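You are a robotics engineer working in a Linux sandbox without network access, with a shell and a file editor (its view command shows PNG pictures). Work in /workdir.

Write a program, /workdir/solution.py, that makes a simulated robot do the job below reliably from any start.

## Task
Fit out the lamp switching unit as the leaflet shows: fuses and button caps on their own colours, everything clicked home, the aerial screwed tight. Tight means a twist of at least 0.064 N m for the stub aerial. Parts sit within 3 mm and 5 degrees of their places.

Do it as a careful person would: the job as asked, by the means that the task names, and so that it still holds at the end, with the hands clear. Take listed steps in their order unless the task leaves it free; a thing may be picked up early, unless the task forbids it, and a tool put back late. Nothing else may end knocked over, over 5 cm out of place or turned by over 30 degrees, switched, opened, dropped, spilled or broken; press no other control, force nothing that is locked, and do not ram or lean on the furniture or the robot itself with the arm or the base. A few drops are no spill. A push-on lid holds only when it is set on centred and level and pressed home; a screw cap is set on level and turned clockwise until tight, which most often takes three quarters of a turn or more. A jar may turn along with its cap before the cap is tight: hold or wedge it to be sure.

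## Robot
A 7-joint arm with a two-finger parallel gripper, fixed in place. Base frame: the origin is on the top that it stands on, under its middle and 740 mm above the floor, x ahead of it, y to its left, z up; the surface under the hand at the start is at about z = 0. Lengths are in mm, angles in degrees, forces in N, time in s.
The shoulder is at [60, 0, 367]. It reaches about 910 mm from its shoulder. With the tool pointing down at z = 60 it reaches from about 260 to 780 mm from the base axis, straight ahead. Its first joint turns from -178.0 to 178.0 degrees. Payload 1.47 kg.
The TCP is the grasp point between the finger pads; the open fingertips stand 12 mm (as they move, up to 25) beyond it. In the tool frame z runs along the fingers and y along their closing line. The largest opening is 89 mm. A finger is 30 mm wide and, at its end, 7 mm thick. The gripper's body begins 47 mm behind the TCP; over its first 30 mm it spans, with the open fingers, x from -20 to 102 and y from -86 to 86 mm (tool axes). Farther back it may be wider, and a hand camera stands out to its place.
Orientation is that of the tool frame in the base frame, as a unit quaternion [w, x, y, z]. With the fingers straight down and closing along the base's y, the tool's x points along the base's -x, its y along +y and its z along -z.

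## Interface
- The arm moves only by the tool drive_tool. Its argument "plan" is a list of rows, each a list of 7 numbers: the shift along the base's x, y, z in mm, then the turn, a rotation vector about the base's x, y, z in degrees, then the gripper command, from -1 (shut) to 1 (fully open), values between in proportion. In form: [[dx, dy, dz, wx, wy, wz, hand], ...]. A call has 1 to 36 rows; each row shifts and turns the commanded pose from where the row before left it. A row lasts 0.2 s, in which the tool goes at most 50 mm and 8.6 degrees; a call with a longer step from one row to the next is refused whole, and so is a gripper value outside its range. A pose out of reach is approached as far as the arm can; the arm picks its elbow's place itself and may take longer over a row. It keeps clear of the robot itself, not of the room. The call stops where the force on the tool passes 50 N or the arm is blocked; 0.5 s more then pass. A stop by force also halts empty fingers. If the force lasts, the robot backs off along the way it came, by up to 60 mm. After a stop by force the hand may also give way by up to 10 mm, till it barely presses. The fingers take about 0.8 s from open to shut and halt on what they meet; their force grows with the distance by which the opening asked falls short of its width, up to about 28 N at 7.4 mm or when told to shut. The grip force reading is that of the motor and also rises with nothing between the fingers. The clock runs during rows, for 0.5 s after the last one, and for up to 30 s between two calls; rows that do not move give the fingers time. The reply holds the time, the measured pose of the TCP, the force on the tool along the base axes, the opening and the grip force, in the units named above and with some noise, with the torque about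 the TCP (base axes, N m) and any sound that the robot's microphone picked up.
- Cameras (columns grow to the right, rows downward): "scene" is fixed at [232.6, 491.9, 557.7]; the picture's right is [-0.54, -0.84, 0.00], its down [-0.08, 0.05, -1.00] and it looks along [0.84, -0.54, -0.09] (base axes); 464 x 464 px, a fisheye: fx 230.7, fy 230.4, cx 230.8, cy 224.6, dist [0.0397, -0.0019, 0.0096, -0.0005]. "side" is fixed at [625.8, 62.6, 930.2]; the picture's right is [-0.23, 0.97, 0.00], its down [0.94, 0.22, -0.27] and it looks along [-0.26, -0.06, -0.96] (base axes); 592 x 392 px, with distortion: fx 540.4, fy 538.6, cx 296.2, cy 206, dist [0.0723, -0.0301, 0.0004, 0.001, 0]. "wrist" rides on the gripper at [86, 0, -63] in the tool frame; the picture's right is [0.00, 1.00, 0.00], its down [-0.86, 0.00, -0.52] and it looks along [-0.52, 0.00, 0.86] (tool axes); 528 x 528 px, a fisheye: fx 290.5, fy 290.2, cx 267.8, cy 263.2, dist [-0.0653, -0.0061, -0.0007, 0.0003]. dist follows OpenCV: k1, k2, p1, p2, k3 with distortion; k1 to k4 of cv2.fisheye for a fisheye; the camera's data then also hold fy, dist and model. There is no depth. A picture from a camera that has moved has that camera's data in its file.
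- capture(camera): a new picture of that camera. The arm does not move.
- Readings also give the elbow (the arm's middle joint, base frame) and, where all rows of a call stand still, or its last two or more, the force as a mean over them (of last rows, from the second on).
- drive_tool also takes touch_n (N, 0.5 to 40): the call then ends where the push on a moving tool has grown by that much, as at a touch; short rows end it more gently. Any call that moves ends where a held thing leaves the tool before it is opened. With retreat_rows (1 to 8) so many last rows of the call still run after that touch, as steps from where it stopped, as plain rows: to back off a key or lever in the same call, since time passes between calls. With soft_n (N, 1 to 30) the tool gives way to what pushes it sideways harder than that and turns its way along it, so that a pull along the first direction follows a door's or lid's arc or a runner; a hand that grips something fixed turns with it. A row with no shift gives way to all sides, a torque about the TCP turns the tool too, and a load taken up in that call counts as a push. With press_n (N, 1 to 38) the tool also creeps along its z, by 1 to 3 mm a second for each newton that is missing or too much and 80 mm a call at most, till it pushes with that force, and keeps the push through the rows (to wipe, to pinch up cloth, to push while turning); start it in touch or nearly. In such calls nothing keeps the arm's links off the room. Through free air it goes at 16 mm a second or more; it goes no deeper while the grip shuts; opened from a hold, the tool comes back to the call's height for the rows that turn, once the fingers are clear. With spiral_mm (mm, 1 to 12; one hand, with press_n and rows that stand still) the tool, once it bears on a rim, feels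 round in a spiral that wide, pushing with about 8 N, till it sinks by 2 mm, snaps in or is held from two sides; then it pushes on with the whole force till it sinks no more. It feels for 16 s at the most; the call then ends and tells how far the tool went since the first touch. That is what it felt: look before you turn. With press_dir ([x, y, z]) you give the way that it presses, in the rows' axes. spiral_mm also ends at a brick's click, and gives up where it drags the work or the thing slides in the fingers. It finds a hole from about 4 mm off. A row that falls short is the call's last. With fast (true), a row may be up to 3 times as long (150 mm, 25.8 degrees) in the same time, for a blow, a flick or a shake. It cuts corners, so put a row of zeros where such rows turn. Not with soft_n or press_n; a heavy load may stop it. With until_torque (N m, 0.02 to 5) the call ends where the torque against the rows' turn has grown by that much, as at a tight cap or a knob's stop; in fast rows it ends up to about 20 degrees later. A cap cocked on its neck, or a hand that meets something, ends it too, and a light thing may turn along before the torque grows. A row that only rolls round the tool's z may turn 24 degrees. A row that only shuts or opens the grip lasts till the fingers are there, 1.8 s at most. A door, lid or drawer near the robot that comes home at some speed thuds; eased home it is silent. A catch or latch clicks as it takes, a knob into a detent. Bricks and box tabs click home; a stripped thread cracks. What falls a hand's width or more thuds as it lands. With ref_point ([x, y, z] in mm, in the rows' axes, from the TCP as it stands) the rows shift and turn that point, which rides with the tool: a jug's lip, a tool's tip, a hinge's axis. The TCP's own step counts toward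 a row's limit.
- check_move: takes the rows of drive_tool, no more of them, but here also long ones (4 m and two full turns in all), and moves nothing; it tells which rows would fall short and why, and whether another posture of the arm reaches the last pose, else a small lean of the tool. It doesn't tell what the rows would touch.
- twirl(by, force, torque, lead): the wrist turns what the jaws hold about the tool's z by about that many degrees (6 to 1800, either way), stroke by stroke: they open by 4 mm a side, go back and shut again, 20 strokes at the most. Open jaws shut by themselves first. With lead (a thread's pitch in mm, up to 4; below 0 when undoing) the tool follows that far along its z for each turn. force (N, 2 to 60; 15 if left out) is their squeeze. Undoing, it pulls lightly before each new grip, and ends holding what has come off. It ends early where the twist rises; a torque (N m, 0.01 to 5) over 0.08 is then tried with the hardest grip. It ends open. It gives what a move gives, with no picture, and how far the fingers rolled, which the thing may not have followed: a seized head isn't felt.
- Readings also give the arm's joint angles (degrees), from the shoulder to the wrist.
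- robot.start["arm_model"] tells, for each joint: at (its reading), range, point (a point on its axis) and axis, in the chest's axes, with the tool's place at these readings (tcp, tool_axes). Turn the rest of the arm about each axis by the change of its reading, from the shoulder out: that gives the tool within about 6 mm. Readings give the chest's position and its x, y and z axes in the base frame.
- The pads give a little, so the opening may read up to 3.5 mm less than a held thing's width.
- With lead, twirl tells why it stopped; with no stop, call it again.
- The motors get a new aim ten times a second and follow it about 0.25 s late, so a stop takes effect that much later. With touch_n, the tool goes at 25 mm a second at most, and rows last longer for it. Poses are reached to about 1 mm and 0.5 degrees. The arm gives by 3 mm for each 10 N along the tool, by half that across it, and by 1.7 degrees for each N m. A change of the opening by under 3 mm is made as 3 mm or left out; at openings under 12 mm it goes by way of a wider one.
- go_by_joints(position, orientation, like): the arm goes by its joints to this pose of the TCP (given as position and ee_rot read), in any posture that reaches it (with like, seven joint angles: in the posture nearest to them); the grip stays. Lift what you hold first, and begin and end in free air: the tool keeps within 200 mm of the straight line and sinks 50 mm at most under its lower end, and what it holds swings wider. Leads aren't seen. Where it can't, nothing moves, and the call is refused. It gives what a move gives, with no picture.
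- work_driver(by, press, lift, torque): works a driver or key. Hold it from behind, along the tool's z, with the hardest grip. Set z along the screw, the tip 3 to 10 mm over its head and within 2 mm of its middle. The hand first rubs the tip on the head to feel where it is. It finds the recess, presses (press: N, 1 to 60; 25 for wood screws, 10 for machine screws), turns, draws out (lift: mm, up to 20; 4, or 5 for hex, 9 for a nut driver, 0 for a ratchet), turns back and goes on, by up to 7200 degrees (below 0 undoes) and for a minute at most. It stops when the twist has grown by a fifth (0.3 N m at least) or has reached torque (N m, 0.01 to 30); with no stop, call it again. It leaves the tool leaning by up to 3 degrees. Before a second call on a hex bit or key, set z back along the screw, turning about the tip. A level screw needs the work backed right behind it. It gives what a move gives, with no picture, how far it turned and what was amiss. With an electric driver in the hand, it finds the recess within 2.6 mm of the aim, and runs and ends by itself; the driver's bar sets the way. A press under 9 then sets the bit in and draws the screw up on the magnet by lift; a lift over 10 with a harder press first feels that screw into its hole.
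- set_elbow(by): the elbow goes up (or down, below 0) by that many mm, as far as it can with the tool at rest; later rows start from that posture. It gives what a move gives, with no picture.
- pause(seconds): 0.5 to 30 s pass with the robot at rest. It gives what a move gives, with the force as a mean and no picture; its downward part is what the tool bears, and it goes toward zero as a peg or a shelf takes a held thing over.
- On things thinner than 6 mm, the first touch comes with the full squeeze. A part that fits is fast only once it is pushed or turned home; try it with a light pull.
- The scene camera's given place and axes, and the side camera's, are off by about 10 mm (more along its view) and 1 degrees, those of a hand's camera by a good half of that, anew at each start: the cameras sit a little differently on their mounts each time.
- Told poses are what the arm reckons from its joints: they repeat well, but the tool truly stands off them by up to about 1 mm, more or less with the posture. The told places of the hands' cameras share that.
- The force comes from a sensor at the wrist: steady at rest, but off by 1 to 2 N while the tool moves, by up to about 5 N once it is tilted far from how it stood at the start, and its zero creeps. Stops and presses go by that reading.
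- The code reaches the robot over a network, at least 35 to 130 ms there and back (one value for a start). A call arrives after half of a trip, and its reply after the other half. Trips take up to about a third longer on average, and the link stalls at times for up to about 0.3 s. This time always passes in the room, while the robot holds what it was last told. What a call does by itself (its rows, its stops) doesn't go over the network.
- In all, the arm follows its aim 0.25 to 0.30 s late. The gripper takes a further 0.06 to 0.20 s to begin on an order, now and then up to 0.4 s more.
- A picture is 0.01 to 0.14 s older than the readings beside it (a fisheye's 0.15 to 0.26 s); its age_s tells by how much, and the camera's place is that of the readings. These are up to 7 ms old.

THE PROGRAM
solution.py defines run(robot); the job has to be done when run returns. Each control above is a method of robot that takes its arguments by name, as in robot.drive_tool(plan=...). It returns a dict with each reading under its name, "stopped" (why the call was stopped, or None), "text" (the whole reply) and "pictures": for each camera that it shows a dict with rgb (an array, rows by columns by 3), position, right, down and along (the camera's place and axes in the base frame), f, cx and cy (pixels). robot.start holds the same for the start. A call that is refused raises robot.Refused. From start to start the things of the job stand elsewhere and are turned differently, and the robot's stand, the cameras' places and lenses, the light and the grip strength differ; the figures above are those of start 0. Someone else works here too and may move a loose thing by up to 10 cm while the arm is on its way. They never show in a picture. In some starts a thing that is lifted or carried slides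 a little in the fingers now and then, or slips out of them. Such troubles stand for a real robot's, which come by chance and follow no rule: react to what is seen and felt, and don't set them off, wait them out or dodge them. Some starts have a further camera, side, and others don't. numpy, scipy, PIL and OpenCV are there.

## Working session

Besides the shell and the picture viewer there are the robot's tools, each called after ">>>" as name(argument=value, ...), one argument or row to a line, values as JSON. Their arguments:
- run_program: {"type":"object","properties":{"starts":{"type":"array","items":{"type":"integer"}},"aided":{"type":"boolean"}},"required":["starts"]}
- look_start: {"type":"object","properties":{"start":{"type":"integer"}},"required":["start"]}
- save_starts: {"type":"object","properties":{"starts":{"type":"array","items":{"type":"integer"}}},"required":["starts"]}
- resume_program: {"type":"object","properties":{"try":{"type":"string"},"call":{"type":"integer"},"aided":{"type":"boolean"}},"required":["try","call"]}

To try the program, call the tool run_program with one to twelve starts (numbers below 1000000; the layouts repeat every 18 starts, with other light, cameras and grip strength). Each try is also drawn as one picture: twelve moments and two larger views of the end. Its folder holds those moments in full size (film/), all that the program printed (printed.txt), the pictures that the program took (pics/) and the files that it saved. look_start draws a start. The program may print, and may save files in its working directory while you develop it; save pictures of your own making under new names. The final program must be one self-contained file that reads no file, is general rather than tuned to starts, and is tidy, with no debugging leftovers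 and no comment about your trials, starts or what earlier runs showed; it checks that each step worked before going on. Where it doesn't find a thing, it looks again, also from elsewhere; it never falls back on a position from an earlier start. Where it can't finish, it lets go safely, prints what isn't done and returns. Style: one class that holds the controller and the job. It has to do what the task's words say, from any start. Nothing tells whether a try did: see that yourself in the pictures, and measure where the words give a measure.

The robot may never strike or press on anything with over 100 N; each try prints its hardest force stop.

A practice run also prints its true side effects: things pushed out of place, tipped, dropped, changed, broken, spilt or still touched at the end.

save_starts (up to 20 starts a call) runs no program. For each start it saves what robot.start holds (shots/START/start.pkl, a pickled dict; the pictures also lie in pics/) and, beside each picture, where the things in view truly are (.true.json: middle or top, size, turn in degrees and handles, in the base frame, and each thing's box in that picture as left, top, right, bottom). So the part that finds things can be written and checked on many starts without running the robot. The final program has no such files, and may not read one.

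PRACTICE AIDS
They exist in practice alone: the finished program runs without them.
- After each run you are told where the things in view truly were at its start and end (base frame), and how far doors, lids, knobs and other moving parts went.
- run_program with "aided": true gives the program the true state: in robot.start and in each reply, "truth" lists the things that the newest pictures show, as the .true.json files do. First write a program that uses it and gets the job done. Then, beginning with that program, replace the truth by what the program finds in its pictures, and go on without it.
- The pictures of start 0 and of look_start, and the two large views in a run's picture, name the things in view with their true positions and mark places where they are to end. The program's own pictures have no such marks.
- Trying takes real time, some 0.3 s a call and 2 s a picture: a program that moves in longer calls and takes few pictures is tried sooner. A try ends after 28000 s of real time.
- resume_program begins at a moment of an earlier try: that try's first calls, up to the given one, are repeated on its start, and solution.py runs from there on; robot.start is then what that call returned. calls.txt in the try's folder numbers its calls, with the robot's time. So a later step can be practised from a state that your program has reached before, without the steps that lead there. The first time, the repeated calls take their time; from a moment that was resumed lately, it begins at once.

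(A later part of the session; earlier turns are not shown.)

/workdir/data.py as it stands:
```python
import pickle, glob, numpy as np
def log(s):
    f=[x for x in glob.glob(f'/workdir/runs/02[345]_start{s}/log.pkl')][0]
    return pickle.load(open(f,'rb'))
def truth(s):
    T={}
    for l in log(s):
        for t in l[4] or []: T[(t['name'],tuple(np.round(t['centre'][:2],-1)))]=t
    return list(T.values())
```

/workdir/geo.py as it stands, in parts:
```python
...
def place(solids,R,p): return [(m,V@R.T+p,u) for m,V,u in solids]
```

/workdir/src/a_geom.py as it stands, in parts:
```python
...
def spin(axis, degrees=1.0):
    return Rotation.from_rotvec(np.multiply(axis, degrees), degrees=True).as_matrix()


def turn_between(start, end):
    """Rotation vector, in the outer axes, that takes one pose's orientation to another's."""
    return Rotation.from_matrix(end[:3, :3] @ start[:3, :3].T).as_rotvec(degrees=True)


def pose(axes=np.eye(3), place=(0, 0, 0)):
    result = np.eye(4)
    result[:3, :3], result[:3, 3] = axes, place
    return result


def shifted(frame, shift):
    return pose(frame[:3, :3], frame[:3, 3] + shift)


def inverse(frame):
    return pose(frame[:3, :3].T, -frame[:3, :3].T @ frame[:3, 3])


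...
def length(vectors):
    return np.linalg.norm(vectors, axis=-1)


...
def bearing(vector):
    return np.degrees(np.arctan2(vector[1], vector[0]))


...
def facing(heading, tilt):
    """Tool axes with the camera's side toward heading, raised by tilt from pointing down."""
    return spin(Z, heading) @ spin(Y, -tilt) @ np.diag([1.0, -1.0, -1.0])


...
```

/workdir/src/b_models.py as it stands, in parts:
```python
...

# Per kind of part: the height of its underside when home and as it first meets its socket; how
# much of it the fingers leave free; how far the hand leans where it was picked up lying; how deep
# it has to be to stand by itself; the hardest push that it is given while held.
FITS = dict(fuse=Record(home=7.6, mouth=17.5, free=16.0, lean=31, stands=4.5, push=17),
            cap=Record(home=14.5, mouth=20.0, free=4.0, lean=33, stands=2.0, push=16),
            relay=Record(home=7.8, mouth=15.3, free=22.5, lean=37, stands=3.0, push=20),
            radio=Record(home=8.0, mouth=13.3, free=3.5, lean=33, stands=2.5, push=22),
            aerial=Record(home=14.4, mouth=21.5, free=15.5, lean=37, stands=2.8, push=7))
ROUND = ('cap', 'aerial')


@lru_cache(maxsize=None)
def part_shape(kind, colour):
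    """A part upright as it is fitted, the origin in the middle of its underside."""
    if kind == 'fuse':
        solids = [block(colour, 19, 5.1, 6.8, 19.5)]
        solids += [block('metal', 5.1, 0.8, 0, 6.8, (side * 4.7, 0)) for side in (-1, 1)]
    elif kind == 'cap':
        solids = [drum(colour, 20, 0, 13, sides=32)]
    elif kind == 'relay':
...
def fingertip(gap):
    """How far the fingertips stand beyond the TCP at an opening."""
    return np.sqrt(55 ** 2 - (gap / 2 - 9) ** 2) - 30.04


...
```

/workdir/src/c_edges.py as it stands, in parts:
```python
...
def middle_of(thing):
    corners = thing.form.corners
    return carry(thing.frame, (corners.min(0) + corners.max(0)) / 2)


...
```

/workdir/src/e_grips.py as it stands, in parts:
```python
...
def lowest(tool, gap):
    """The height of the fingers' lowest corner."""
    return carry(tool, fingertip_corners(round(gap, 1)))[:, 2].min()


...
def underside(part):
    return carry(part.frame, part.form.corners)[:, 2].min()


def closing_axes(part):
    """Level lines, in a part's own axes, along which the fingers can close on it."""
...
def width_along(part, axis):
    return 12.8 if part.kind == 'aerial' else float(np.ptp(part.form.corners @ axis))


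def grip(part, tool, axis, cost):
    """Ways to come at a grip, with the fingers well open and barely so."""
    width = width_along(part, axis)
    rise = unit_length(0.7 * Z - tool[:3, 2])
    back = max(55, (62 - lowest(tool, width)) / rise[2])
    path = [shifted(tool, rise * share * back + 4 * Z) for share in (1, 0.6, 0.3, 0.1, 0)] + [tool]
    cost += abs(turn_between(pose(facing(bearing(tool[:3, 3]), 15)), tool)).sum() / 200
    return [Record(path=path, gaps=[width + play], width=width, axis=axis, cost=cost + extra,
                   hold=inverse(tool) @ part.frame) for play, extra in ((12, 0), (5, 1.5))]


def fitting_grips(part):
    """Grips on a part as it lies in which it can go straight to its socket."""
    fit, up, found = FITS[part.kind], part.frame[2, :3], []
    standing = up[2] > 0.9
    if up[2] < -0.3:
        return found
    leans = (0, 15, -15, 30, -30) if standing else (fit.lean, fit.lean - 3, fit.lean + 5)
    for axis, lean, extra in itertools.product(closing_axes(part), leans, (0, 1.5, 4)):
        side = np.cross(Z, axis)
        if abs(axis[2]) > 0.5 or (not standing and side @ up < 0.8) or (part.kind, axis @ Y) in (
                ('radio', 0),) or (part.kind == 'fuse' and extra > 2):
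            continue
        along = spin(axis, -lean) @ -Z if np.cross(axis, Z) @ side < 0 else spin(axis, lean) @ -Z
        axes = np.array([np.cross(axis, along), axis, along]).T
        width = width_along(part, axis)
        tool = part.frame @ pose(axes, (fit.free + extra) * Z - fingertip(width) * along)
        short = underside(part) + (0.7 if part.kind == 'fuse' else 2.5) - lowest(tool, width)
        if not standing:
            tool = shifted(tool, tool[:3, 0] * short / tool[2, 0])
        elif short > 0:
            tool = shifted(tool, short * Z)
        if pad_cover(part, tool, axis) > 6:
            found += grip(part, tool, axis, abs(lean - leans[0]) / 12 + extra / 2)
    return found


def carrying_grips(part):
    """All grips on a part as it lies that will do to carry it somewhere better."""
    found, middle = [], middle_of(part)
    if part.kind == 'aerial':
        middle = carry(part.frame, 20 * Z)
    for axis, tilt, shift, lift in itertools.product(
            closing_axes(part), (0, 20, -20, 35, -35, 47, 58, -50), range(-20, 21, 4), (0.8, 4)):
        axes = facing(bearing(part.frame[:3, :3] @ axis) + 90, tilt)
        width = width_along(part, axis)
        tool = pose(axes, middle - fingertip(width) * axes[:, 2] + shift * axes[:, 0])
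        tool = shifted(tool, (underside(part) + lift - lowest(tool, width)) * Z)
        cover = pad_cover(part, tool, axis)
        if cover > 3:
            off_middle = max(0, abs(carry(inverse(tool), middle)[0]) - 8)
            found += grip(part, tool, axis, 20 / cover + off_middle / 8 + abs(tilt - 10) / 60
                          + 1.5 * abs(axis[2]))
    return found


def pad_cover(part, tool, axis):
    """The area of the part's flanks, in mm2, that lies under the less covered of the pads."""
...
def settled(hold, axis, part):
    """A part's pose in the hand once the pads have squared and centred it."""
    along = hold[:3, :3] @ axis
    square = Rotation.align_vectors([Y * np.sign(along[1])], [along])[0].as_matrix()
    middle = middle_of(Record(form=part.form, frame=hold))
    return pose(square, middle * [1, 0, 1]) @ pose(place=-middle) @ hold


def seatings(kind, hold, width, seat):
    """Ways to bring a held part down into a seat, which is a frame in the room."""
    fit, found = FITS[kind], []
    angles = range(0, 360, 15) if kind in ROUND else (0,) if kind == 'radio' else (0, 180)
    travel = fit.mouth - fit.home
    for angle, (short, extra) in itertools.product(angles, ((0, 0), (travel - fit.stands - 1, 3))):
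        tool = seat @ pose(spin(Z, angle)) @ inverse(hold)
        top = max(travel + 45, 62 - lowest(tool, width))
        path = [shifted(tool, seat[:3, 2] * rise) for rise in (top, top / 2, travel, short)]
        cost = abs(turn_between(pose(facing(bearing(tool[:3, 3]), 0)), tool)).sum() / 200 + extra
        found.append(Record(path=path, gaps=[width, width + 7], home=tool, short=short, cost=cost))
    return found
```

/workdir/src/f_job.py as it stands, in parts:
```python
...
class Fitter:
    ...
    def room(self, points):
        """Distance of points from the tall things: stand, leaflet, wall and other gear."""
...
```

```bash
cd /workdir && for r in 012 013 014 016 017 018 019 020 021 022; do echo "== $r"; wc -l runs/${r}_start0/printed.txt; done; echo; tail -n 60 runs/014_start0/printed.txt | cut -c1-170; echo; tail -n 60 runs/016_start0/printed.txt | cut -c1-170
```

```text
== 012
101 runs/012_start0/printed.txt
== 013
21 runs/013_start0/printed.txt
== 014
36 runs/014_start0/printed.txt
== 016
43 runs/016_start0/printed.txt
== 017
18 runs/017_start0/printed.txt
== 018
6 runs/018_start0/printed.txt
== 019
30 runs/019_start0/printed.txt
== 020
31 runs/020_start0/printed.txt
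== 021
18 runs/021_start0/printed.txt
== 022
58 runs/022_start0/printed.txt

time_s: 153.9 | position: [265.1, -205.5, 56.2] | ee_rot: [0.002, 0.932, -0.362, 0.001] | wrist_force: [-1.3, -1.1, 4.0] | moment: [-0.02, -0.01, 0.0] | finger_gap: 0.0 |
grip 44 time_s: 157.7 | position: [263.4, -201.4, 129.0] | ee_rot: [-0.002, 0.933, -0.361, -0.001] | wrist_force: [-0.3, -0.2, -0.2] | mean force: [-0.23, -0.13, -0.09] |
[ 555.51 -166.98   30.33] [-0.2732515704930474, 0.7028172463204757, 0.560248744699471, 0.3427868748366162]
jump [ 555.5 -167.   150.3] 1.5 time_s: 160.2 | position: [555.9, -166.8, 150.5] | ee_rot: [-0.273, 0.702, 0.56, 0.344] | wrist_force: [-0.1, -0.1, -0.1] | moment: [0.02,
   err [0.31 0.22 0.53] [-0.1   0.07  0.16]
   err [-0.19 -0.58 -0.77] [-0.1   0.07  0.16]
   err [0.61 0.32 0.43] [-0.08 -0.05 -0.35]
grip 0 time_s: 168.3 | position: [556.2, -166.8, 30.2] | ee_rot: [-0.272, 0.705, 0.56, 0.34] | wrist_force: [-0.3, 0.1, 0.4] | mean force: [-0.28, -0.01, 0.16] | moment: 
home [ 248.92 -188.93   46.64]
jump [ 248.9 -188.9  146.6] 3.3 time_s: 173.7 | position: [248.5, -188.9, 146.2] | ee_rot: [-0.117, 0.882, -0.342, -0.302] | wrist_force: [-0.1, 0.0, -0.3] | moment: [-0.
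   err [ 0.32 -0.13  0.54] [ 0.18  0.24 -0.06]
   err [-0.68  0.17 -0.16] [-0.16 -0.24 -0.16]
   err [ 0.62 -0.43 -0.36] [-0.06 -0.09  0.35]
   err [ 0.22 -0.23  0.24] [-0.01 -0.15 -0.22]
   err [-0.78  0.57  0.14] [ 0.04 -0.13  0.31]
   err [ 0.32 -0.13 -0.36] [ 0.24  0.38 -0.09]
   [248.7, -189.0, 56.9] [-0.14 -0.06 -0.29] [0.01, -0.04, 0.0] 27.9 []
   [248.6, -188.8, 55.8] [-0.18 -0.07 -0.32] [0.0, -0.05, 0.0] 27.9 []
   [248.7, -188.9, 54.7] [-0.18 -0.07 -0.28] [-0.01, -0.05, 0.0] 27.9 []
   [248.5, -188.9, 53.6] [-0.48 -0.28  0.6 ] [0.02, 0.0, 0.0] 27.9 []
   [248.4, -188.7, 53.1] [-0.53 -0.06  1.91] [0.03, -0.01, 0.01] 27.9 []
   [248.4, -188.8, 52.7] [-0.57  0.1   2.84] [0.06, -0.01, -0.01] 27.9 []
   [248.7, -188.8, 51.6] [-0.88  0.26  5.11] [0.09, 0.05, 0.0] 27.9 []
   [248.7, -188.8, 51.3] [-1.14  0.45  6.88] [0.12, 0.08, -0.01] 27.9 []
   [248.6, -188.9, 50.9] [-1.48  0.62  9.7 ] [0.18, 0.14, 0.0] 27.9 []
   [248.8, -189.2, 50.3] [-1.56  0.66  9.53] [0.15, 0.12, 0.0] 27.9 []
   [248.9, -188.9, 49.8] [-1.84  0.9  12.29] [0.19, 0.18, 0.0] 27.9 []
   [248.9, -189.0, 49.5] [-1.98  1.06 13.67] [0.22, 0.2, -0.01] 27.9 []
   [248.8, -188.7, 46.9] [-1.86  0.88 10.5 ] [0.18, 0.14, -0.01] 27.9 ['heard: snap']
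   [248.8, -188.7, 46.6] [-1.62  0.81  9.83] [0.18, 0.12, -0.02] 27.9 []
   [248.7, -188.9, 45.8] [-1.79  0.97 11.52] [0.14, 0.16, 0.01] 27.9 []
   [248.8, -188.9, 45.8] [-2.12  1.21 14.25] [0.21, 0.14, -0.03] 27.9 []
   [248.8, -189.0, 45.7] [-2.55  1.52 17.68] [0.26, 0.22, 0.01] 27.9 []
   [248.9, -189.0, 45.6] [-2.97  1.77 21.13] [0.27, 0.28, -0.01] 27.9 []
   [249.0, -189.1, 45.5] [-3.32  2.05 24.58] [0.35, 0.27, 0.01] 27.9 []
   [249.0, -189.1, 45.4] [-3.7   2.28 27.74] [0.36, 0.32, -0.01] 27.9 []

[-1.22  0.39  5.11]
grip 54 time_s: 218.4 | position: [249.1, -188.7, 144.1] | ee_rot: [-0.118, 0.881, -0.341, -0.307] | wrist_force: [-0.3, 0.0, 0.0] | mean force: [-0.21, 0.02, 0.03] | mom
jump [ 665.3 -148.4  147.3] 3.9 time_s: 222.8 | position: [664.9, -149.5, 146.4] | ee_rot: [0.001, 0.358, 0.934, 0.0] | wrist_force: [-0.4, -0.1, 0.0] | moment: [0.02, -0
grip 0 time_s: 228.0 | position: [665.3, -148.3, 27.6] | ee_rot: [0.001, 0.359, 0.933, 0.0] | wrist_force: [-0.3, 0.1, 0.3] | mean force: [-0.42, -0.04, 0.24] | moment: [
home [391.1  -88.6   35.35]
jump [391.1 -88.6 135.3] 8.4 time_s: 235.4 | position: [390.9, -88.9, 135.5] | ee_rot: [0.002, -0.404, 0.915, 0.0] | wrist_force: [-0.2, 0.0, -0.1] | moment: [0.01, -0.04
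   err [-0.4  -0.2   0.05] [-0.09  0.21 -0.26]
   err [ 0.4   0.6  -0.25] [ 0.41 -0.07  0.25]
   err [-0.5  -0.2  -0.05] [-0.37 -0.29  0.25]
   [391.5, -88.2, 43.3] [-0.2  -0.03 -0.02] [0.01, -0.04, 0.01] 40.0 []
   [391.5, -88.1, 42.3] [-0.2   0.01  0.04] [-0.01, -0.05, 0.01] 40.0 []
   [391.3, -88.3, 41.8] [-0.82 -0.15  1.73] [-0.01, 0.0, 0.02] 40.0 []
   [391.3, -88.3, 41.8] [-1.13 -0.18  3.23] [0.03, 0.03, 0.02] 40.0 []
   [391.0, -88.7, 40.2] [-1.73 -0.06  3.39] [-0.01, -0.06, 0.0] 40.0 []
   [391.0, -88.8, 40.1] [-2.7   0.11  6.29] [0.0, -0.08, 0.0] 40.0 []
   [390.9, -88.9, 37.2] [-0.9  -0.26  1.36] [0.01, -0.04, 0.01] 40.0 []
   [391.0, -89.0, 37.0] [-0.89 -0.16  2.69] [0.0, -0.03, 0.01] 40.0 []
   [391.0, -89.0, 37.0] [-0.65 -0.28  2.91] [0.01, -0.06, 0.0] 40.0 []
   [391.1, -89.0, 37.0] [-1.81  0.17  6.39] [0.02, -0.01, -0.02] 40.0 []
   [391.0, -89.0, 36.9] [-1.49 -0.27  8.38] [0.01, -0.02, -0.02] 40.0 []
   [391.1, -89.0, 36.9] [-3.52  0.76 12.09] [0.04, 0.05, -0.04] 40.0 []
   [391.1, -89.0, 36.8] [-3.24  0.28 14.12] [0.01, 0.02, -0.04] 40.0 []
   [391.1, -89.0, 36.8] [-4.05  0.58 16.93] [0.0, 0.05, -0.06] 40.0 []
   [390.9, -89.0, 35.6] [-4.21  0.43 17.95] [0.08, 0.2, -0.03] 40.0 ['heard: snap']
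   [390.9, -89.0, 35.5] [-5.73  0.95 20.62] [0.13, 0.22, -0.05] 40.0 []
grip 50 time_s: 267.8 | position: [390.8, -89.0, 35.4] | ee_rot: [0.001, -0.405, 0.914, 0.001] | wrist_force: [-0.2, 0.1, 0.3] | mean force: [-0.1, -0.08, 0.42] | moment:
grip 30 time_s: 271.1 | position: [390.7, -88.4, 133.3] | ee_rot: [0.001, -0.405, 0.914, 0.001] | wrist_force: [-0.1, 0.1, 0.1] | mean force: [-0.33, 0.08, 0.05] | moment
jump [ 501.1 -257.5  148.3] 5.2 time_s: 276.7 | position: [501.4, -257.0, 149.1] | ee_rot: [-0.287, 0.703, 0.528, 0.38] | wrist_force: [-0.1, 0.2, 0.0] | moment: [-0.02, 
grip 0 time_s: 281.1 | position: [501.3, -257.7, 28.4] | ee_rot: [-0.287, 0.703, 0.528, 0.38] | wrist_force: [-0.2, 0.2, -0.1] | mean force: [-0.19, 0.12, -0.05] | moment
touch [356.61 -57.05  50.74]
jump [356.6 -57.  150.7] 6.6 time_s: 287.1 | position: [356.9, -56.9, 150.8] | ee_rot: [-0.115, 0.884, -0.344, -0.295] | wrist_force: [-0.4, 0.0, -0.1] | moment: [0.01, -
   err [-0.09 -0.25 -0.46] [ 0.01  0.09 -0.03]
   err [ 0.01 -0.35  0.34] [-0.09  0.13  0.01]
   err [ 0.11 -0.35  0.34] [-0.09  0.13  0.01]
   [356.9, -58.0, 53.2] [-0.29  0.15 -0.07] [-0.02, -0.04, 0.01] 12.8 []
   [356.7, -58.0, 52.1] [-0.26  0.19 -0.05] [-0.02, -0.06, 0.0] 12.8 []
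   [356.6, -57.6, 51.1] [-0.63  0.5   0.27] [0.0, -0.02, 0.01] 12.8 []
   [356.7, -57.3, 50.7] [-0.9   0.87  2.66] [0.05, 0.01, -0.01] 12.8 []
   [356.2, -57.0, 50.0] [-0.91  1.3   3.32] [0.07, 0.01, -0.01] 12.8 []
   [356.4, -57.0, 47.7] [-1.84  2.03  0.2 ] [0.04, 0.0, 0.0] 12.8 []
   [356.7, -56.8, 47.0] [-1.69  1.93 -1.25] [0.01, -0.05, -0.01] 12.8 []
   [356.7, -56.9, 46.9] [-2.05  3.43  3.88] [0.07, 0.02, -0.01] 12.8 []
   [356.8, -56.9, 46.9] [-2.87  3.41  7.35] [0.11, 0.07, -0.01] 12.8 []
```

```bash
cd /workdir && tail -n 32 runs/012_start0/printed.txt | cut -c1-150; echo; tail -n 14 runs/018_start0/printed.txt | cut -c1-420; echo; tail -n 12 runs/019_start0/printed.txt | cut -c1-300;  ls -la --time-style=full-iso runs/024_start*/printed.txt
```

```text
   [291.1, -227.1, 49.5] [-0.2  -0.17  0.24] [0.02, -0.05, 0.01] 19.6 []
   [291.1, -227.1, 48.1] [-0.21 -0.23  0.28] [0.04, -0.06, 0.01] 19.6 []
   [291.1, -227.5, 47.4] [ 0.13 -0.67  0.71] [0.03, -0.05, 0.01] 19.6 []
   [291.4, -227.8, 46.6] [ 0.65 -1.29  0.62] [-0.01, -0.08, 0.01] 19.6 []
   [291.3, -227.8, 45.6] [ 0.53 -1.02  0.37] [0.01, -0.06, 0.01] 19.6 []
   [291.4, -227.6, 44.5] [ 0.26 -0.55  0.26] [0.0, -0.04, 0.0] 19.6 []
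   [291.5, -228.0, 43.6] [-0.1  -0.18  1.33] [-0.01, -0.05, 0.0] 19.6 []
   [291.6, -228.1, 43.5] [-0.48  0.19  3.53] [0.02, -0.02, 0.01] 19.6 []
   [291.5, -228.1, 43.5] [-0.02  0.07  5.76] [0.02, -0.04, 0.01] 19.6 []
   [291.6, -228.3, 43.4] [-0.54  0.58  8.83] [0.03, -0.02, 0.01] 19.6 []
   [291.5, -228.1, 42.5] [-1.16  1.16  9.64] [0.06, -0.04, 0.0] 19.6 ['heard: snap']
   [291.5, -228.1, 42.4] [-1.64  1.39 12.3 ] [0.12, -0.01, -0.01] 19.6 []
   [291.6, -228.2, 42.2] [-2.12  1.85 15.12] [0.1, 0.02, 0.0] 19.6 []
   [291.8, -228.3, 41.6] [-2.63  2.24 17.11] [0.08, 0.04, -0.01] 19.6 []
   [291.8, -228.4, 41.2] [-2.68  2.28 17.14] [0.09, 0.02, -0.01] 19.6 []
   [292.0, -228.5, 39.8] [-2.44  2.11 17.19] [0.08, -0.03, 0.0] 19.6 []
   [292.1, -228.6, 39.3] [-2.46  2.12 17.21] [0.07, 0.0, -0.01] 19.6 []
   [292.4, -228.8, 37.9] [-2.27  1.85 17.36] [0.06, -0.03, -0.01] 19.6 []
   [292.4, -228.7, 37.7] [-2.42  0.21 17.2 ] [0.06, -0.03, 0.0] 19.6 []
   [292.5, -228.8, 36.5] [-2.19 -0.04 16.9 ] [0.03, -0.05, 0.0] 19.6 []
pull
   [292.5, -228.8, 36.4] [-1.68 -0.53 13.95] [0.0, -0.04, 0.02] 19.6 []
   [292.4, -228.8, 36.3] [-1.09 -1.02 10.91] [-0.01, -0.03, 0.02] 19.6 []
   [292.4, -228.8, 36.3] [-0.41 -1.6   7.73] [-0.06, -0.04, 0.0] 19.6 []
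   [292.4, -228.8, 36.3] [ 0.32 -2.19  4.47] [-0.06, -0.02, 0.01] 19.6 []
   [292.4, -228.7, 36.3] [ 0.92 -2.82  1.52] [-0.06, -0.09, 0.04] 19.6 []
   [292.3, -228.7, 36.3] [ 1.56 -3.5  -1.67] [-0.03, -0.11, 0.03] 19.6 []
   [292.2, -228.6, 36.3] [ 0.58 -3.29 -3.69] [-0.03, -0.13, 0.0] 19.6 []
   [291.2, -228.2, 36.4] [ 0.36 -3.33 -6.18] [-0.06, -0.07, 0.0] 19.6 []
   [290.5, -227.6, 36.3] [-0.23 -3.11 -8.69] [-0.1, -0.03, 0.0] 19.6 []
   [290.7, -227.2, 36.8] [ -0.67  -1.79 -11.96] [-0.06, -0.04, 0.02] 19.6 []
grip 34 time_s: 234.6 | position: [291.0, -227.2, 36.1] | ee_rot: [0.003, 0.932, -0.362, -0.003] | wrist_force: [-0.4, 0.0, 0.1] | mean force: [-0.56,

[-69.0, -15.8, 69.6, 164.9, 37.0, 25.3, 8.0]
every row is in reach
jump [339.5 -41.3 124.5] 1.9 time_s: 316.2 | position: [339.1, -41.3, 124.3] | ee_rot: [0.0, 0.998, -0.06, 0.0] | wrist_force: [-0.4, -0.1, 0.2] | moment: [0.02, -0.07, 0.01] | finger_gap: 25.5 | gripper_force: 0.1 | joint angles: [-8.7, -7.6, 0.2, 167.0, 0.2, 20.6, -1.7]
go [339.5 -41.3  54.5] time_s: 317.7 | position: [339.0, -41.3, 54.9] | ee_rot: [-0.001, 0.998, -0.061, 0.001] | wrist_force: [-0.4, 0.1, 0.2] | mean force: [-0.02, -0.1, -0.28] | moment: [0.0, -0.06, 0.01] | finger_gap: 25.5 | gripper_force: 0.0 | joint angles: [-8.7, 12.8, 0.2, 165.1, 0.2, 2.0, -1.6] | joints allow a turn about the tool's z of: [230.0, -220.0]
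54.24609375 time_s: 359.3 | position: [340.3, -41.7, 53.5] | ee_rot: [0.001, 0.066, 0.998, 0.002] | wrist_force: [-0.3, 0.0, 0.5] | mean force: [-0.24, 0.15, 0.48] | moment: [0.01, -0.04, 0.0] | finger_gap: 19.6 | gripper_force: 0.0 | joint angles: [31.8, 17.4, -26.2, 159.7, 60.1, 8.9, 134.4] | fingers rolled: 720.0 | strokes: 5
74.61682605743408 time_s: 415.8 | position: [340.6, -41.3, 50.5] | ee_rot: [0.001, -0.497, 0.868, -0.002] | wrist_force: [-0.3, -0.2, 0.1] | mean force: [-0.37, 0.0, 0.22] | moment: [0.05, -0.04, -0.01] | finger_gap: 19.6 | gripper_force: 0.1 | joint angles: [18.3, 16.3, -14.1, 160.9, 50.7, 4.9, 74.5] | fingers rolled: 670.0 | strokes: 6 | stopped: the twist at the wrist rose to the torque asked for

-176.3 [0.05, -0.02, 0.04] [-0.42  0.03  0.4 ] 12.8 []
175.8 [0.02, -0.07, 0.03] [-0.28 -0.23  0.24] 12.8 []
167.8 [-0.01, -0.11, 0.08] [-0.26 -0.75  0.43] 12.8 []
159.9 [0.01, -0.07, 0.04] [-0.29 -0.31  0.28] 12.8 []
151.8 [0.03, -0.05, 0.04] [-0.73 -0.07  0.86] 12.8 []
143.9 [0.02, -0.01, 0.09] [-0.57 -0.13  0.61] 12.8 []
135.7 [0.02, -0.06, 0.02] [-0.27  0.06  0.42] 12.8 []
127.7 [0.02, -0.06, 0.06] [-0.45  0.21  0.52] 12.8 []
119.7 [0.12, -0.04, 0.05] [-1.17  1.34  1.53] 12.8 []
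117.3 [0.08, 0.1, 0.01] [-2.9  2.4  1.2] 12.8 ['out of reach, approached as far as the arm can: row 1 (row 1: joint 7 at its end (1 is at the shoulder); short by 0.0 mm and 6.0 degrees)']
grip 20 time_s: 451.5 | position: [340.4, -41.6, 50.7] | ee_rot: [0.0, 0.521, 0.854, -0.002] | wrist_force: [-0.4, 0.0, 0.3] | mean force: [-0.92, 0.47, 0.53] | moment: [0.0, -0.06, -0.01] | finger_gap: 19.6 | gripper_force: 0.0 | joint angles: [75.1, 42.6, -64.0, 155.9, 87.0, 37.5, 175.2] | joints 
go [339.4 -40.3 110.6] time_s: 452.5 | position: [340.2, -41.6, 54.3] | ee_rot: [0.0, 0.521, 0.854, -0.002] | wrist_force: [-0.4, 0.0, 0.1] | moment: [0.0, -0.06, -0.01] | finger_gap: 19.6 | gripper_force: 0.1 | joint angles: [81.9, 52.5, -69.5, 156.2, 90.4, 47.9, 175.4] | out of reach, approached a
-rw-r--r-- 1 agent agent   0 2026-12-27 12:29:18.003930169 +0000 runs/024_start2/printed.txt
-rw-r--r-- 1 agent agent 825 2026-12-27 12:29:09.438907393 +0000 runs/024_start3/printed.txt
-rw-r--r-- 1 agent agent  57 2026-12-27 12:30:52.774902752 +0000 runs/024_start4/printed.txt
-rw-r--r-- 1 agent agent  30 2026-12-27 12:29:43.034905884 +0000 runs/024_start5/printed.txt
-rw-r--r-- 1 agent agent  27 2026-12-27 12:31:18.142901613 +0000 runs/024_start6/printed.txt
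-rw-r--r-- 1 agent agent   0 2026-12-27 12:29:10.718049531 +0000 runs/024_start7/printed.txt
-rw-r--r-- 1 agent agent   0 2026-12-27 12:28:31.003292381 +0000 runs/024_start8/printed.txt
-rw-r--r-- 1 agent agent   0 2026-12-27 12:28:30.910535074 +0000 runs/024_start9/printed.txt
```

```bash
cd /workdir && cut -c1-130 runs/022_start0/printed.txt; cat xlib2.py | head -70
```

```text
(0, 0, 58) [-0.28  0.19 58.3 ] [-0.2   0.12 -0.04] []
(0, 0, 51.5) [-0.21  0.26 52.7 ] [0.21 0.41 3.65] []
(0, 0.5, 51.5) [-0.21  0.26 52.7 ] [0.24 0.44 3.78] []
(0, 1, 51.5) [-0.2  0.4 52.6] [ 0.58 -0.32  3.86] []
(0, 1.5, 51.5) [-0.2  0.4 52.6] [ 0.65 -0.61  3.88] []
(0, 2, 51.5) [-0.26  0.62 52.6 ] [ 1.22 -2.26  2.46] []
(0, 0, 51.5) [-0.21  0.26 52.4 ] [0.17 0.45 4.38] []
(0, -0.5, 51.5) [-0.14  0.19 52.4 ] [-0.78  1.96  2.51] []
(0, -1, 51.5) [-0.07  0.11 52.4 ] [-1.1   2.58  2.33] []
(0, -1.5, 51.5) [-0.09 -0.17 52.3 ] [-1.89  4.06  3.58] []
(0, -2, 51.5) [-0.09 -0.17 52.3 ] [-1.91  4.18  3.56] []
(0, 0, 51.5) [-0.14  0.19 52.5 ] [-0.76  1.48  1.67] []
(0.5, 0, 51.5) [-0.14  0.19 52.5 ] [-0.78  1.19  1.65] []
(1, 0, 51.5) [-0.    0.18 52.3 ] [-2.44  1.42  4.21] []
(1.5, 0, 51.5) [-0.    0.18 52.3 ] [-2.39  1.43  4.18] []
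(2, 0, 51.5) [ 0.14  0.17 52.9 ] [-4.16  1.08  1.69] []
(0, 0, 51.5) [-0.14  0.19 52.6 ] [-1.04  1.31  3.85] []
(-0.5, 0, 51.5) [-0.28  0.19 52.3 ] [0.82 1.31 4.41] []
(-1, 0, 51.5) [-0.28  0.19 52.3 ] [1.02 1.33 4.49] []
(-1.5, 0, 51.5) [-0.28  0.19 52.3 ] [1.01 1.34 4.48] []
(-2, 0, 51.5) [-0.42  0.2  52.3 ] [2.88 0.73 2.37] []
(0, 0, 51.5) [-0.28  0.19 52.5 ] [0.64 0.47 1.61] []
offset 0 1.0
(0, 1.0, 55) [-0.31  1.11 55.1 ] [-0.15  0.01  0.02] []
(0, 1.0, 54) [-0.26  0.62 54.4 ] [ 0.45 -0.42  1.09] []
(0, 1.0, 53) [-0.34  0.55 53.7 ] [ 0.42 -0.63  1.66] []
(0, 1.0, 52) [-0.34  0.55 53.2 ] [ 0.01 -0.11  2.75] []
(0, 1.0, 51) [ 0.09  0.67 52.  ] [-0.17  0.43  5.24] []
(0, 1.0, 50) [ 0.09  0.67 52.  ] [-0.19  0.46  5.36] []
offset 0 2.0
(0, 2.0, 55) [-0.18  2.59 55.3 ] [-0.13  0.18  0.13] []
(0, 2.0, 54) [-0.15  1.67 54.5 ] [-0.15 -0.07  0.55] []
(0, 2.0, 53) [-0.15  1.53 54.2 ] [ 0.21 -1.8   2.03] []
(0, 2.0, 52) [-0.16  1.39 52.9 ] [-0.07 -1.23  3.35] []
(0, 2.0, 51) [-0.15  1.53 52.8 ] [ 0.39 -2.11  3.32] []
(0, 2.0, 50) [-0.15  1.67 52.2 ] [ 0.33 -1.91  4.93] []
offset 0 -2.0
(0, -2.0, 55) [ 0.2  -1.67 55.5 ] [-0.17  0.09 -0.06] []
(0, -2.0, 54) [ 0.19 -1.81 54.3 ] [-0.43  0.51  0.36] []
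(0, -2.0, 53) [ 0.37 -0.97 53.8 ] [-0.36  1.83  3.27] []
(0, -2.0, 52) [-0.05 -0.95 51.9 ] [-0.43  2.52  0.64] []
(0, -2.0, 51) [ 0.29 -1.32 50.7 ] [-0.1   2.62  0.74] []
(0, -2.0, 50) [ 0.   -1.31 49.7 ] [0.03 3.06 1.1 ] []
offset 1.5 0
(1.5, 0, 55) [ 1.14  0.27 54.8 ] [-0.11  0.1   0.11] []
(1.5, 0, 54) [ 1.21  0.34 53.9 ] [-0.09  0.11  0.11] []
(1.5, 0, 53) [ 0.63  0.08 53.7 ] [-1.02  0.39  0.98] []
(1.5, 0, 52) [ 0.48 -0.19 52.6 ] [-2.68  0.43  2.05] []
(1.5, 0, 51) [ 0.62 -0.2  52.1 ] [-3.07  1.07  4.25] []
(1.5, 0, 50) [ 0.62 -0.2  51.2 ] [-3.17  1.37  5.33] []
offset -2.5 0
(-2.5, 0, 55) [-2.68  0.44 55.1 ] [-0.27  0.08 -0.04] []
(-2.5, 0, 54) [-2.69  0.3  54.2 ] [-0.15  0.09  0.03] []
(-2.5, 0, 53) [-2.4   0.29 53.2 ] [-0.13  0.11  0.05] []
(-2.5, 0, 52) [-2.11  0.42 51.9 ] [1.01 0.2  0.44] []
(-2.5, 0, 51) [-2.11  0.42 51.9 ] [1.57 0.24 0.34] []
(-2.5, 0, 50) [-2.26  0.28 50.1 ] [0.63 0.23 0.39] []
(0, 0, 60) [ 0.26 -0.26 59.9 ] [-0.23  0.14  0.2 ] []
import sys; sys.path.insert(0,'/workdir')
import pickle, geo, m1
Q1,HE=pickle.load(open('/workdir/tmp/m2.pkl','rb'))
def tipz(g): return 12+np.sqrt(55**2-(g/2-9)**2)-42.04
def unit_pose(c,guess=None):
    pic=c.cap(); best=None
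    for XY in ([guess] if guess is not None else [(313.2,-136.6),(296.5,-207.1)]):
        cam=geo.WCam(pic); Q,_,_,S=geo.fit(m1.unit,dict(Q1,X=XY[0],Y=XY[1]),['X','Y','yaw'],[cam],HE,rngs=(9,6,4,2),fit_he=False,quiet=True,gamma=2.2,dv_sig=(.1,.02))
        m=np.median(abs(S[0]['r']))
        if best is None or m<best[0]: best=(m,np.array([Q['X'],Q['Y'],0]),Rz(Q['yaw']))
    print('unit',best[0],best[1]); return best[1:]
def grasp(t,camhigh,a0,n0,gap):
    """part frame: x=width,y=n (up face when lying),z=a. returns tool R,p in part frame"""
    t=np.radians(t); a=np.array([0,0,1.]); n=np.array([0,1.,0])
    z=-(np.sin(t)*a+np.cos(t)*n); up=-np.cos(t)*a+np.sin(t)*n
    x=up if camhigh else -up
    R=np.array([x,np.cross(z,x),z]).T
    return R,a0*a+n0*n+16*up-tipz(gap)*z

def F(o): return np.array(o.get('mean force',o['wrist_force']))
KNOWN=('time_s','position','ee_rot','wrist_force','mean force','moment','finger_gap','gripper_force','joint','elbow','chest')
def extra(o): return [l for l in o['text'].split('\n') if not l.startswith(KNOWN)]
def fine(c,p,R=None):
    if R is None: R=c.R
    o=c.go(p,R,v=False)
    for i in range(3):
        e=np.array(p)-o['position']; w=Ro.from_matrix(R@q2R(o['ee_rot']).T).as_rotvec(degrees=True); print('   err',e,w)
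        if abs(e).max()<.16 and abs(w).max()<.2: break
        o=c.go(c.p+e*.8,Ro.from_rotvec(w*.8,degrees=True).as_matrix()@c.R,v=False)
def steps(c,n,dz=-1,fmax=12):
    for i in range(n):
        o=c.r.drive_tool(plan=[[0,0,dz,0,0,0,c.h]]+[[0]*6+[c.h]]*3); c.last=o; c.p=c.p+[0,0,dz]
        print('  ',o['position'],F(o),o['moment'],o['finger_gap'],extra(o))
        if o['stopped']: c.sync(o); break
        if np.linalg.norm(F(o))>fmax: break
```

```bash
cd /workdir && python - <<'EOF'
import re
p='src/e_grips.py'; s=open(p).read()
old=s[s.index("def fitting_grips"):s.index("def carrying_grips")]
new='''def fitting_grips(part):
    """Grips on a part as it lies in which it can go straight to its socket."""
    fit, up, found = FITS[part.kind], part.frame[2, :3], []
    standing = up[2] > 0.9
    leans = (0, 15, -15, 30, -30) if standing else (fit.lean, fit.lean - 3, fit.lean + 5)
    for axis, lean, extra in itertools.product(closing_axes(part), leans, fit.spare):
        side = np.cross(Z, axis)
        if not (standing or side @ up > 0.8) or (part.kind == 'radio' and axis @ X):
            continue
        along = -np.cos(np.radians(lean)) * Z - np.sin(np.radians(lean)) * side
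        width = width_along(part, axis)
        tool = part.frame @ pose(np.array([np.cross(axis, along), axis, along]).T,
                                 (fit.free + extra) * Z - fingertip(width) * along)
        short = underside(part) + fit.lift - lowest(tool, width)
        tool = shifted(tool, max(short, 0) * Z if standing else tool[:3, 0] * short / tool[2, 0])
        if pad_cover(part, tool, axis) > 4:
            found += grip(part, tool, axis, abs(lean - leans[0]) / 12 + extra / 2)
    return found


'''
s=s.replace(old,new)
s+='''

def stances(held):
    """The directions, in a held part's own axes, that may point up when it is put down."""
    first = X if abs(held.axis[2]) > 0.5 else Z
    ups = [side * axis for axis in (first, np.cross(first, held.axis)) for side in (1, -1)]
    return [up for up in ups if up[2] > -0.5 and (up[2] < 0.5 or held.kind not in TOPPLING)]


def layings(held, spot, cost):
    """Ways to put a held part down at a spot on the bench, each with the part as it then lies."""
    found = []
    for up, heading in itertools.product(stances(held), range(0, 360, 30)):
        x, _, z = held.hold[:3, :3] @ up
        tool = pose(facing(heading, np.degrees(np.arctan2(x, -z))))
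        part = Record(kind=held.kind, colour=held.colour, form=held.form, frame=tool @ held.hold)
        shift = spot - middle_of(part) * [1, 1, 0] - underside(part) * Z
        tool, part.frame = shifted(tool, shift), shifted(part.frame, shift)
        drop = max(0.0, 0.6 - lowest(tool, held.width))
        if drop < 6 and z < -0.3:
            unsteady = 3 * abs(up[0]) if held.kind == 'fuse' else -2 * up[2]
            found.append(Record(
                path=[shifted(tool, (drop + rise) * Z) for rise in (70, 35, 12, 0)], part=part,
                gaps=[held.width, held.width + 14],
                cost=cost + drop / 2 + unsteady + awkwardness(tool)))
    return found


def downward_ways(place, headings, gap, rise):
    """Ways to bring the fingertips straight down to a place."""
    tools = [pose(facing(heading, 0), place + fingertip(gap) * Z) for heading in headings]
    return [Record(path=[shifted(tool, share * rise * Z) for share in (1, 0.5, 0.1, 0)],
                   gaps=[gap], cost=awkwardness(tool)) for tool in tools]
'''
s=s.replace('''def grip(part, tool, axis, cost):''','''def awkwardness(tool):
    """A cost that grows as the tool turns away from the arm's easiest way to hold it."""
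    return length(turn_between(pose(facing(bearing(tool[:3, 3]), 10)), tool)) / 150


def grip(part, tool, axis, cost):''')
s=s.replace('''    cost += abs(turn_between(pose(facing(bearing(tool[:3, 3]), 15)), tool)).sum() / 200
    return [Record(path=path, gaps=[width + play], width=width, axis=axis, cost=cost + extra,
                   hold=inverse(tool) @ part.frame) for play, extra in ((12, 0), (5, 1.5))]
''','''    held = Record(kind=part.kind, colour=part.colour, form=part.form, width=width, axis=axis,
                  hold=settled(inverse(tool) @ part.frame, axis, part))
    return [Record(path=path, gaps=[width + play], held=held, cost=cost + extra + awkwardness(tool))
            for play, extra in ((12, 0), (5, 1.5))]
''')
old=s[s.index("def seatings"):s.index("def stances")]
s=s.replace(old,'''def seatings(held, home):
    """Ways to bring a held part down toward its home, which is a frame in the room."""
    fit, found = FITS[held.kind], []
    angles = range(0, 360, 15) if held.kind in ROUND else range(0, 360, 180)
    travel = fit.mouth - fit.home
    for angle in angles[:1] if held.kind == 'radio' else angles:
        tool = home @ pose(spin(Z, angle)) @ inverse(held.hold)
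        top = max(travel + 40, 70 - lowest(tool, held.width))
        for short, extra in fit.shorts:
            found.append(Record(
                path=[shifted(tool, rise * Z) for rise in (top, top / 2, travel, short)],
                gaps=[held.width, held.width + 7], angle=angle, short=short,
                cost=awkwardness(tool) + extra))
    return found


''')
open(p,'w').write(s)

p='src/b_models.py'; s=open(p).read()
old=s[s.index("# Per kind of part"):s.index("@lru_cache(maxsize=None)\ndef part_shape")]
s=s.replace(old,'''# Per kind of part: the height of its underside when home and as it first meets its socket; how
# much of it the fingers leave free, and what may be added to that; their height over the bench
# and their lean where it is picked up lying; how far short of home it may be let go, and at what
# cost; the depth at which it has to resist; the push that it is given while held.
FITS = dict(
    fuse=Record(home=7.6, mouth=17.5, free=16.0, spare=(0,), lift=0.7, lean=31,
                shorts=((0, 0), (2.8, 2), (4.2, 5)), firm=4.2, push=18),
    cap=Record(home=14.5, mouth=20.0, free=4.0, spare=(0, 1.5, 4), lift=2.0, lean=33,
               shorts=((0, 0), (1.5, 3)), firm=np.inf, push=15),
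    relay=Record(home=7.8, mouth=15.3, free=22.5, spare=(0, 1.5, 4), lift=2.5, lean=37,
                 shorts=((0, 0), (3.5, 3)), firm=np.inf, push=20),
    radio=Record(home=8.0, mouth=13.3, free=3.5, spare=(0, 1.5), lift=2.0, lean=33,
                 shorts=((0, 0), (1.6, 3)), firm=np.inf, push=22),
    aerial=Record(home=14.4, mouth=21.5, free=15.5, spare=(0, 1.5, 4), lift=2.5, lean=37,
                  shorts=((3.1, 0),), firm=np.inf, push=7))
ROUND, TOPPLING = ('cap', 'aerial'), ('fuse', 'aerial')


''')
open(p,'w').write(s)
EOF
python -c "
from data import *
l=log(0)[9]; print(l[4][:3]); import pickle; st=pickle.load(open('shots/0/start.pkl','rb')); print(st['arm_model']); print(st.keys())"; tail -n 25 runs/013_start0/printed.txt | cut -c1-120;  tail -n 31 runs/021_start0/printed.txt | cut -c1-330 | tail -n 8
```

```text
[{'name': 'lamp switching unit', 'centre': [313.0, -137.0, 11.0], 'size': [280.0, 160.0, 22.0], 'yaw': 47.0, 'tilt': 0, 'foot_top_z': [0.0, 22.0]}, {'name': 'relay', 'centre': [238.0, -36.0, 11.0], 'size': [28.0, 21.0, 35.0], 'yaw': -134.0, 'tilt': 90, 'foot_top_z': [0.0, 21.0]}, {'name': 'relay', 'centre': [305.0, 128.0, 11.0], 'size': [28.0, 21.0, 35.0], 'yaw': 77.0, 'tilt': 90, 'foot_top_z': [0.0, 21.0]}]
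{'at': [-59.53, -14.3, 36.76, 130.68, 9.68, 61.22, 151.62], 'range': [[-175.0, 175.0], [-116.0, 118.0], [-175.0, 175.0], [-3.0, 181.0], [-175.0, 175.0], [-95.0, 178.0], [-175.0, 175.0]], 'point': [[60.0, 0.0, 0.0], [60.0, 0.0, 0.0], [23.3, 62.4, 284.0], [71.0, 43.2, 294.3], [373.8, -105.3, 196.3], [373.8, -105.3, 196.3], [440.7, -141.4, 99.3]], 'axis': [[0.0, 0.0, 1.0], [0.8619, 0.5071, 0.0], [-0.1253, 0.2129, 0.969], [0.3965, 0.9061, -0.1479], [0.7713, -0.4161, -0.4816], [0.4745, 0.8802, -0.0005], [-0.0003, -0.0004, -1.0]], 'slides': [False, False, False, False, False, False, False], 'tcp': [440.6, -141.4, -50.5], 'tool_axes': [[-1.0, -0.0009, 0.0003], [-0.0009, 1.0, -0.0004], [-0.0003, -0.0004, -1.0]]}
dict_keys(['stopped', 'text', 'time_s', 'position', 'ee_rot', 'wrist_force', 'moment', 'finger_gap', 'gripper_force', 'joint angles', 'elbow', 'chest position', 'chest axes', 'pictures', 'arm_model'])
push
   [264.1, -203.0, 60.4] [-0.23 -0.05 -0.07] [0.01, -0.04, 0.0] 18.7 []
   [264.1, -203.1, 59.4] [-0.22 -0.01  0.  ] [-0.01, -0.05, -0.01] 18.7 []
   [264.3, -203.3, 58.6] [-0.19 -0.09 -0.01] [0.0, -0.05, 0.0] 18.7 []
   [264.2, -203.2, 58.6] [-0.16 -0.09  0.  ] [0.01, -0.05, 0.0] 18.7 []
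   [263.9, -202.9, 56.8] [-0.12 -0.16 -0.01] [0.02, -0.05, 0.0] 18.7 []
   [263.9, -203.1, 55.7] [-0.18 -0.16  0.04] [0.02, -0.06, 0.0] 18.7 []
   [264.0, -203.2, 54.8] [-0.11 -0.21  0.06] [0.03, -0.02, 0.0] 18.7 []
   [264.3, -203.1, 53.9] [ 0.41 -0.38  1.1 ] [0.02, -0.06, 0.0] 18.7 []
   [264.1, -203.2, 53.3] [ 0.24 -0.25  2.33] [0.01, -0.03, 0.0] 18.7 []
   [264.2, -203.3, 52.2] [-0.14 -0.1   3.69] [0.05, -0.04, 0.0] 18.7 []
   [264.2, -202.9, 51.8] [-0.79  0.16  6.51] [0.03, -0.03, 0.0] 18.7 []
   [264.2, -203.3, 50.8] [-0.83  0.25  6.78] [0.0, -0.03, 0.0] 18.7 []
   [264.2, -203.2, 50.4] [-1.    0.57  8.49] [0.04, 0.0, -0.01] 18.7 []
back
   [264.2, -203.3, 50.3] [-0.58  0.2   5.81] [0.02, -0.04, -0.02] 18.7 []
   [264.2, -203.3, 50.4] [ 0.11 -0.4   0.89] [-0.02, -0.05, 0.0] 18.7 []
   [264.2, -203.3, 50.5] [-0.07 -0.28  0.88] [0.01, -0.06, -0.01] 18.7 []
   [264.2, -203.3, 51.2] [ 0.11 -0.49 -1.31] [0.01, -0.06, -0.01] 18.7 []
grip 23 time_s: 139.4 | position: [264.2, -203.3, 51.2] | ee_rot: [0.0, 0.933, -0.361, 0.001] | wrist_force: [-0.2, -0.1
grip 30 time_s: 140.9 | position: [264.2, -203.3, 51.1] | ee_rot: [0.0, 0.933, -0.361, 0.001] | wrist_force: [-0.2, -0.3
28 [340.1, -41.7, 52.2] [-0.2, 0.0, 0.5] ['fingers rolled: 100.0', 'strokes: 2'] [([340.0, -41.0, 42.0], 140.0, 0)]
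28 [339.6, -41.6, 52.3] [-0.3, 0.2, 0.2] ['fingers rolled: 100.0', 'strokes: 3'] [([340.0, -41.0, 42.0], 41.0, 0)]
20 [340.5, -42.0, 51.9] [-0.3, 0.0, 0.5] ['fingers rolled: 100.0', 'strokes: 2'] [([340.0, -41.0, 42.0], -58.0, 0)]
29 [340.5, -41.9, 52.1] [-0.3, 0.1, 0.4] ['fingers rolled: 100.0', 'strokes: 2'] [([340.0, -41.0, 42.0], -158.0, 0)]
29 [340.0, -42.0, 52.2] [-0.4, 0.1, 0.3] ['fingers rolled: 100.0', 'strokes: 3'] [([340.0, -41.0, 42.0], 102.0, 0)]
22 [340.1, -42.0, 52.3] [-0.5, -0.1, 0.2] ['fingers rolled: 100.0', 'strokes: 2'] [([340.0, -41.0, 41.0], 3.0, 0)]
27 [340.4, -41.8, 52.1] [-0.3, -0.1, 0.5] ['fingers rolled: 30.0', 'strokes: 2', 'stopped: the twist at the wrist rose to the torque asked for'] [([340.0, -41.0, 41.0], -41.0, 0)]
16 [340.6, -41.8, 51.9] [-0.4, -0.2, 0.3] ['fingers rolled: 1.0', 'strokes: 2', 'stopped: the twist at the wrist rose to the torque asked for'] [([340.0, -41.0, 41.0], -41.0, 0)]
```

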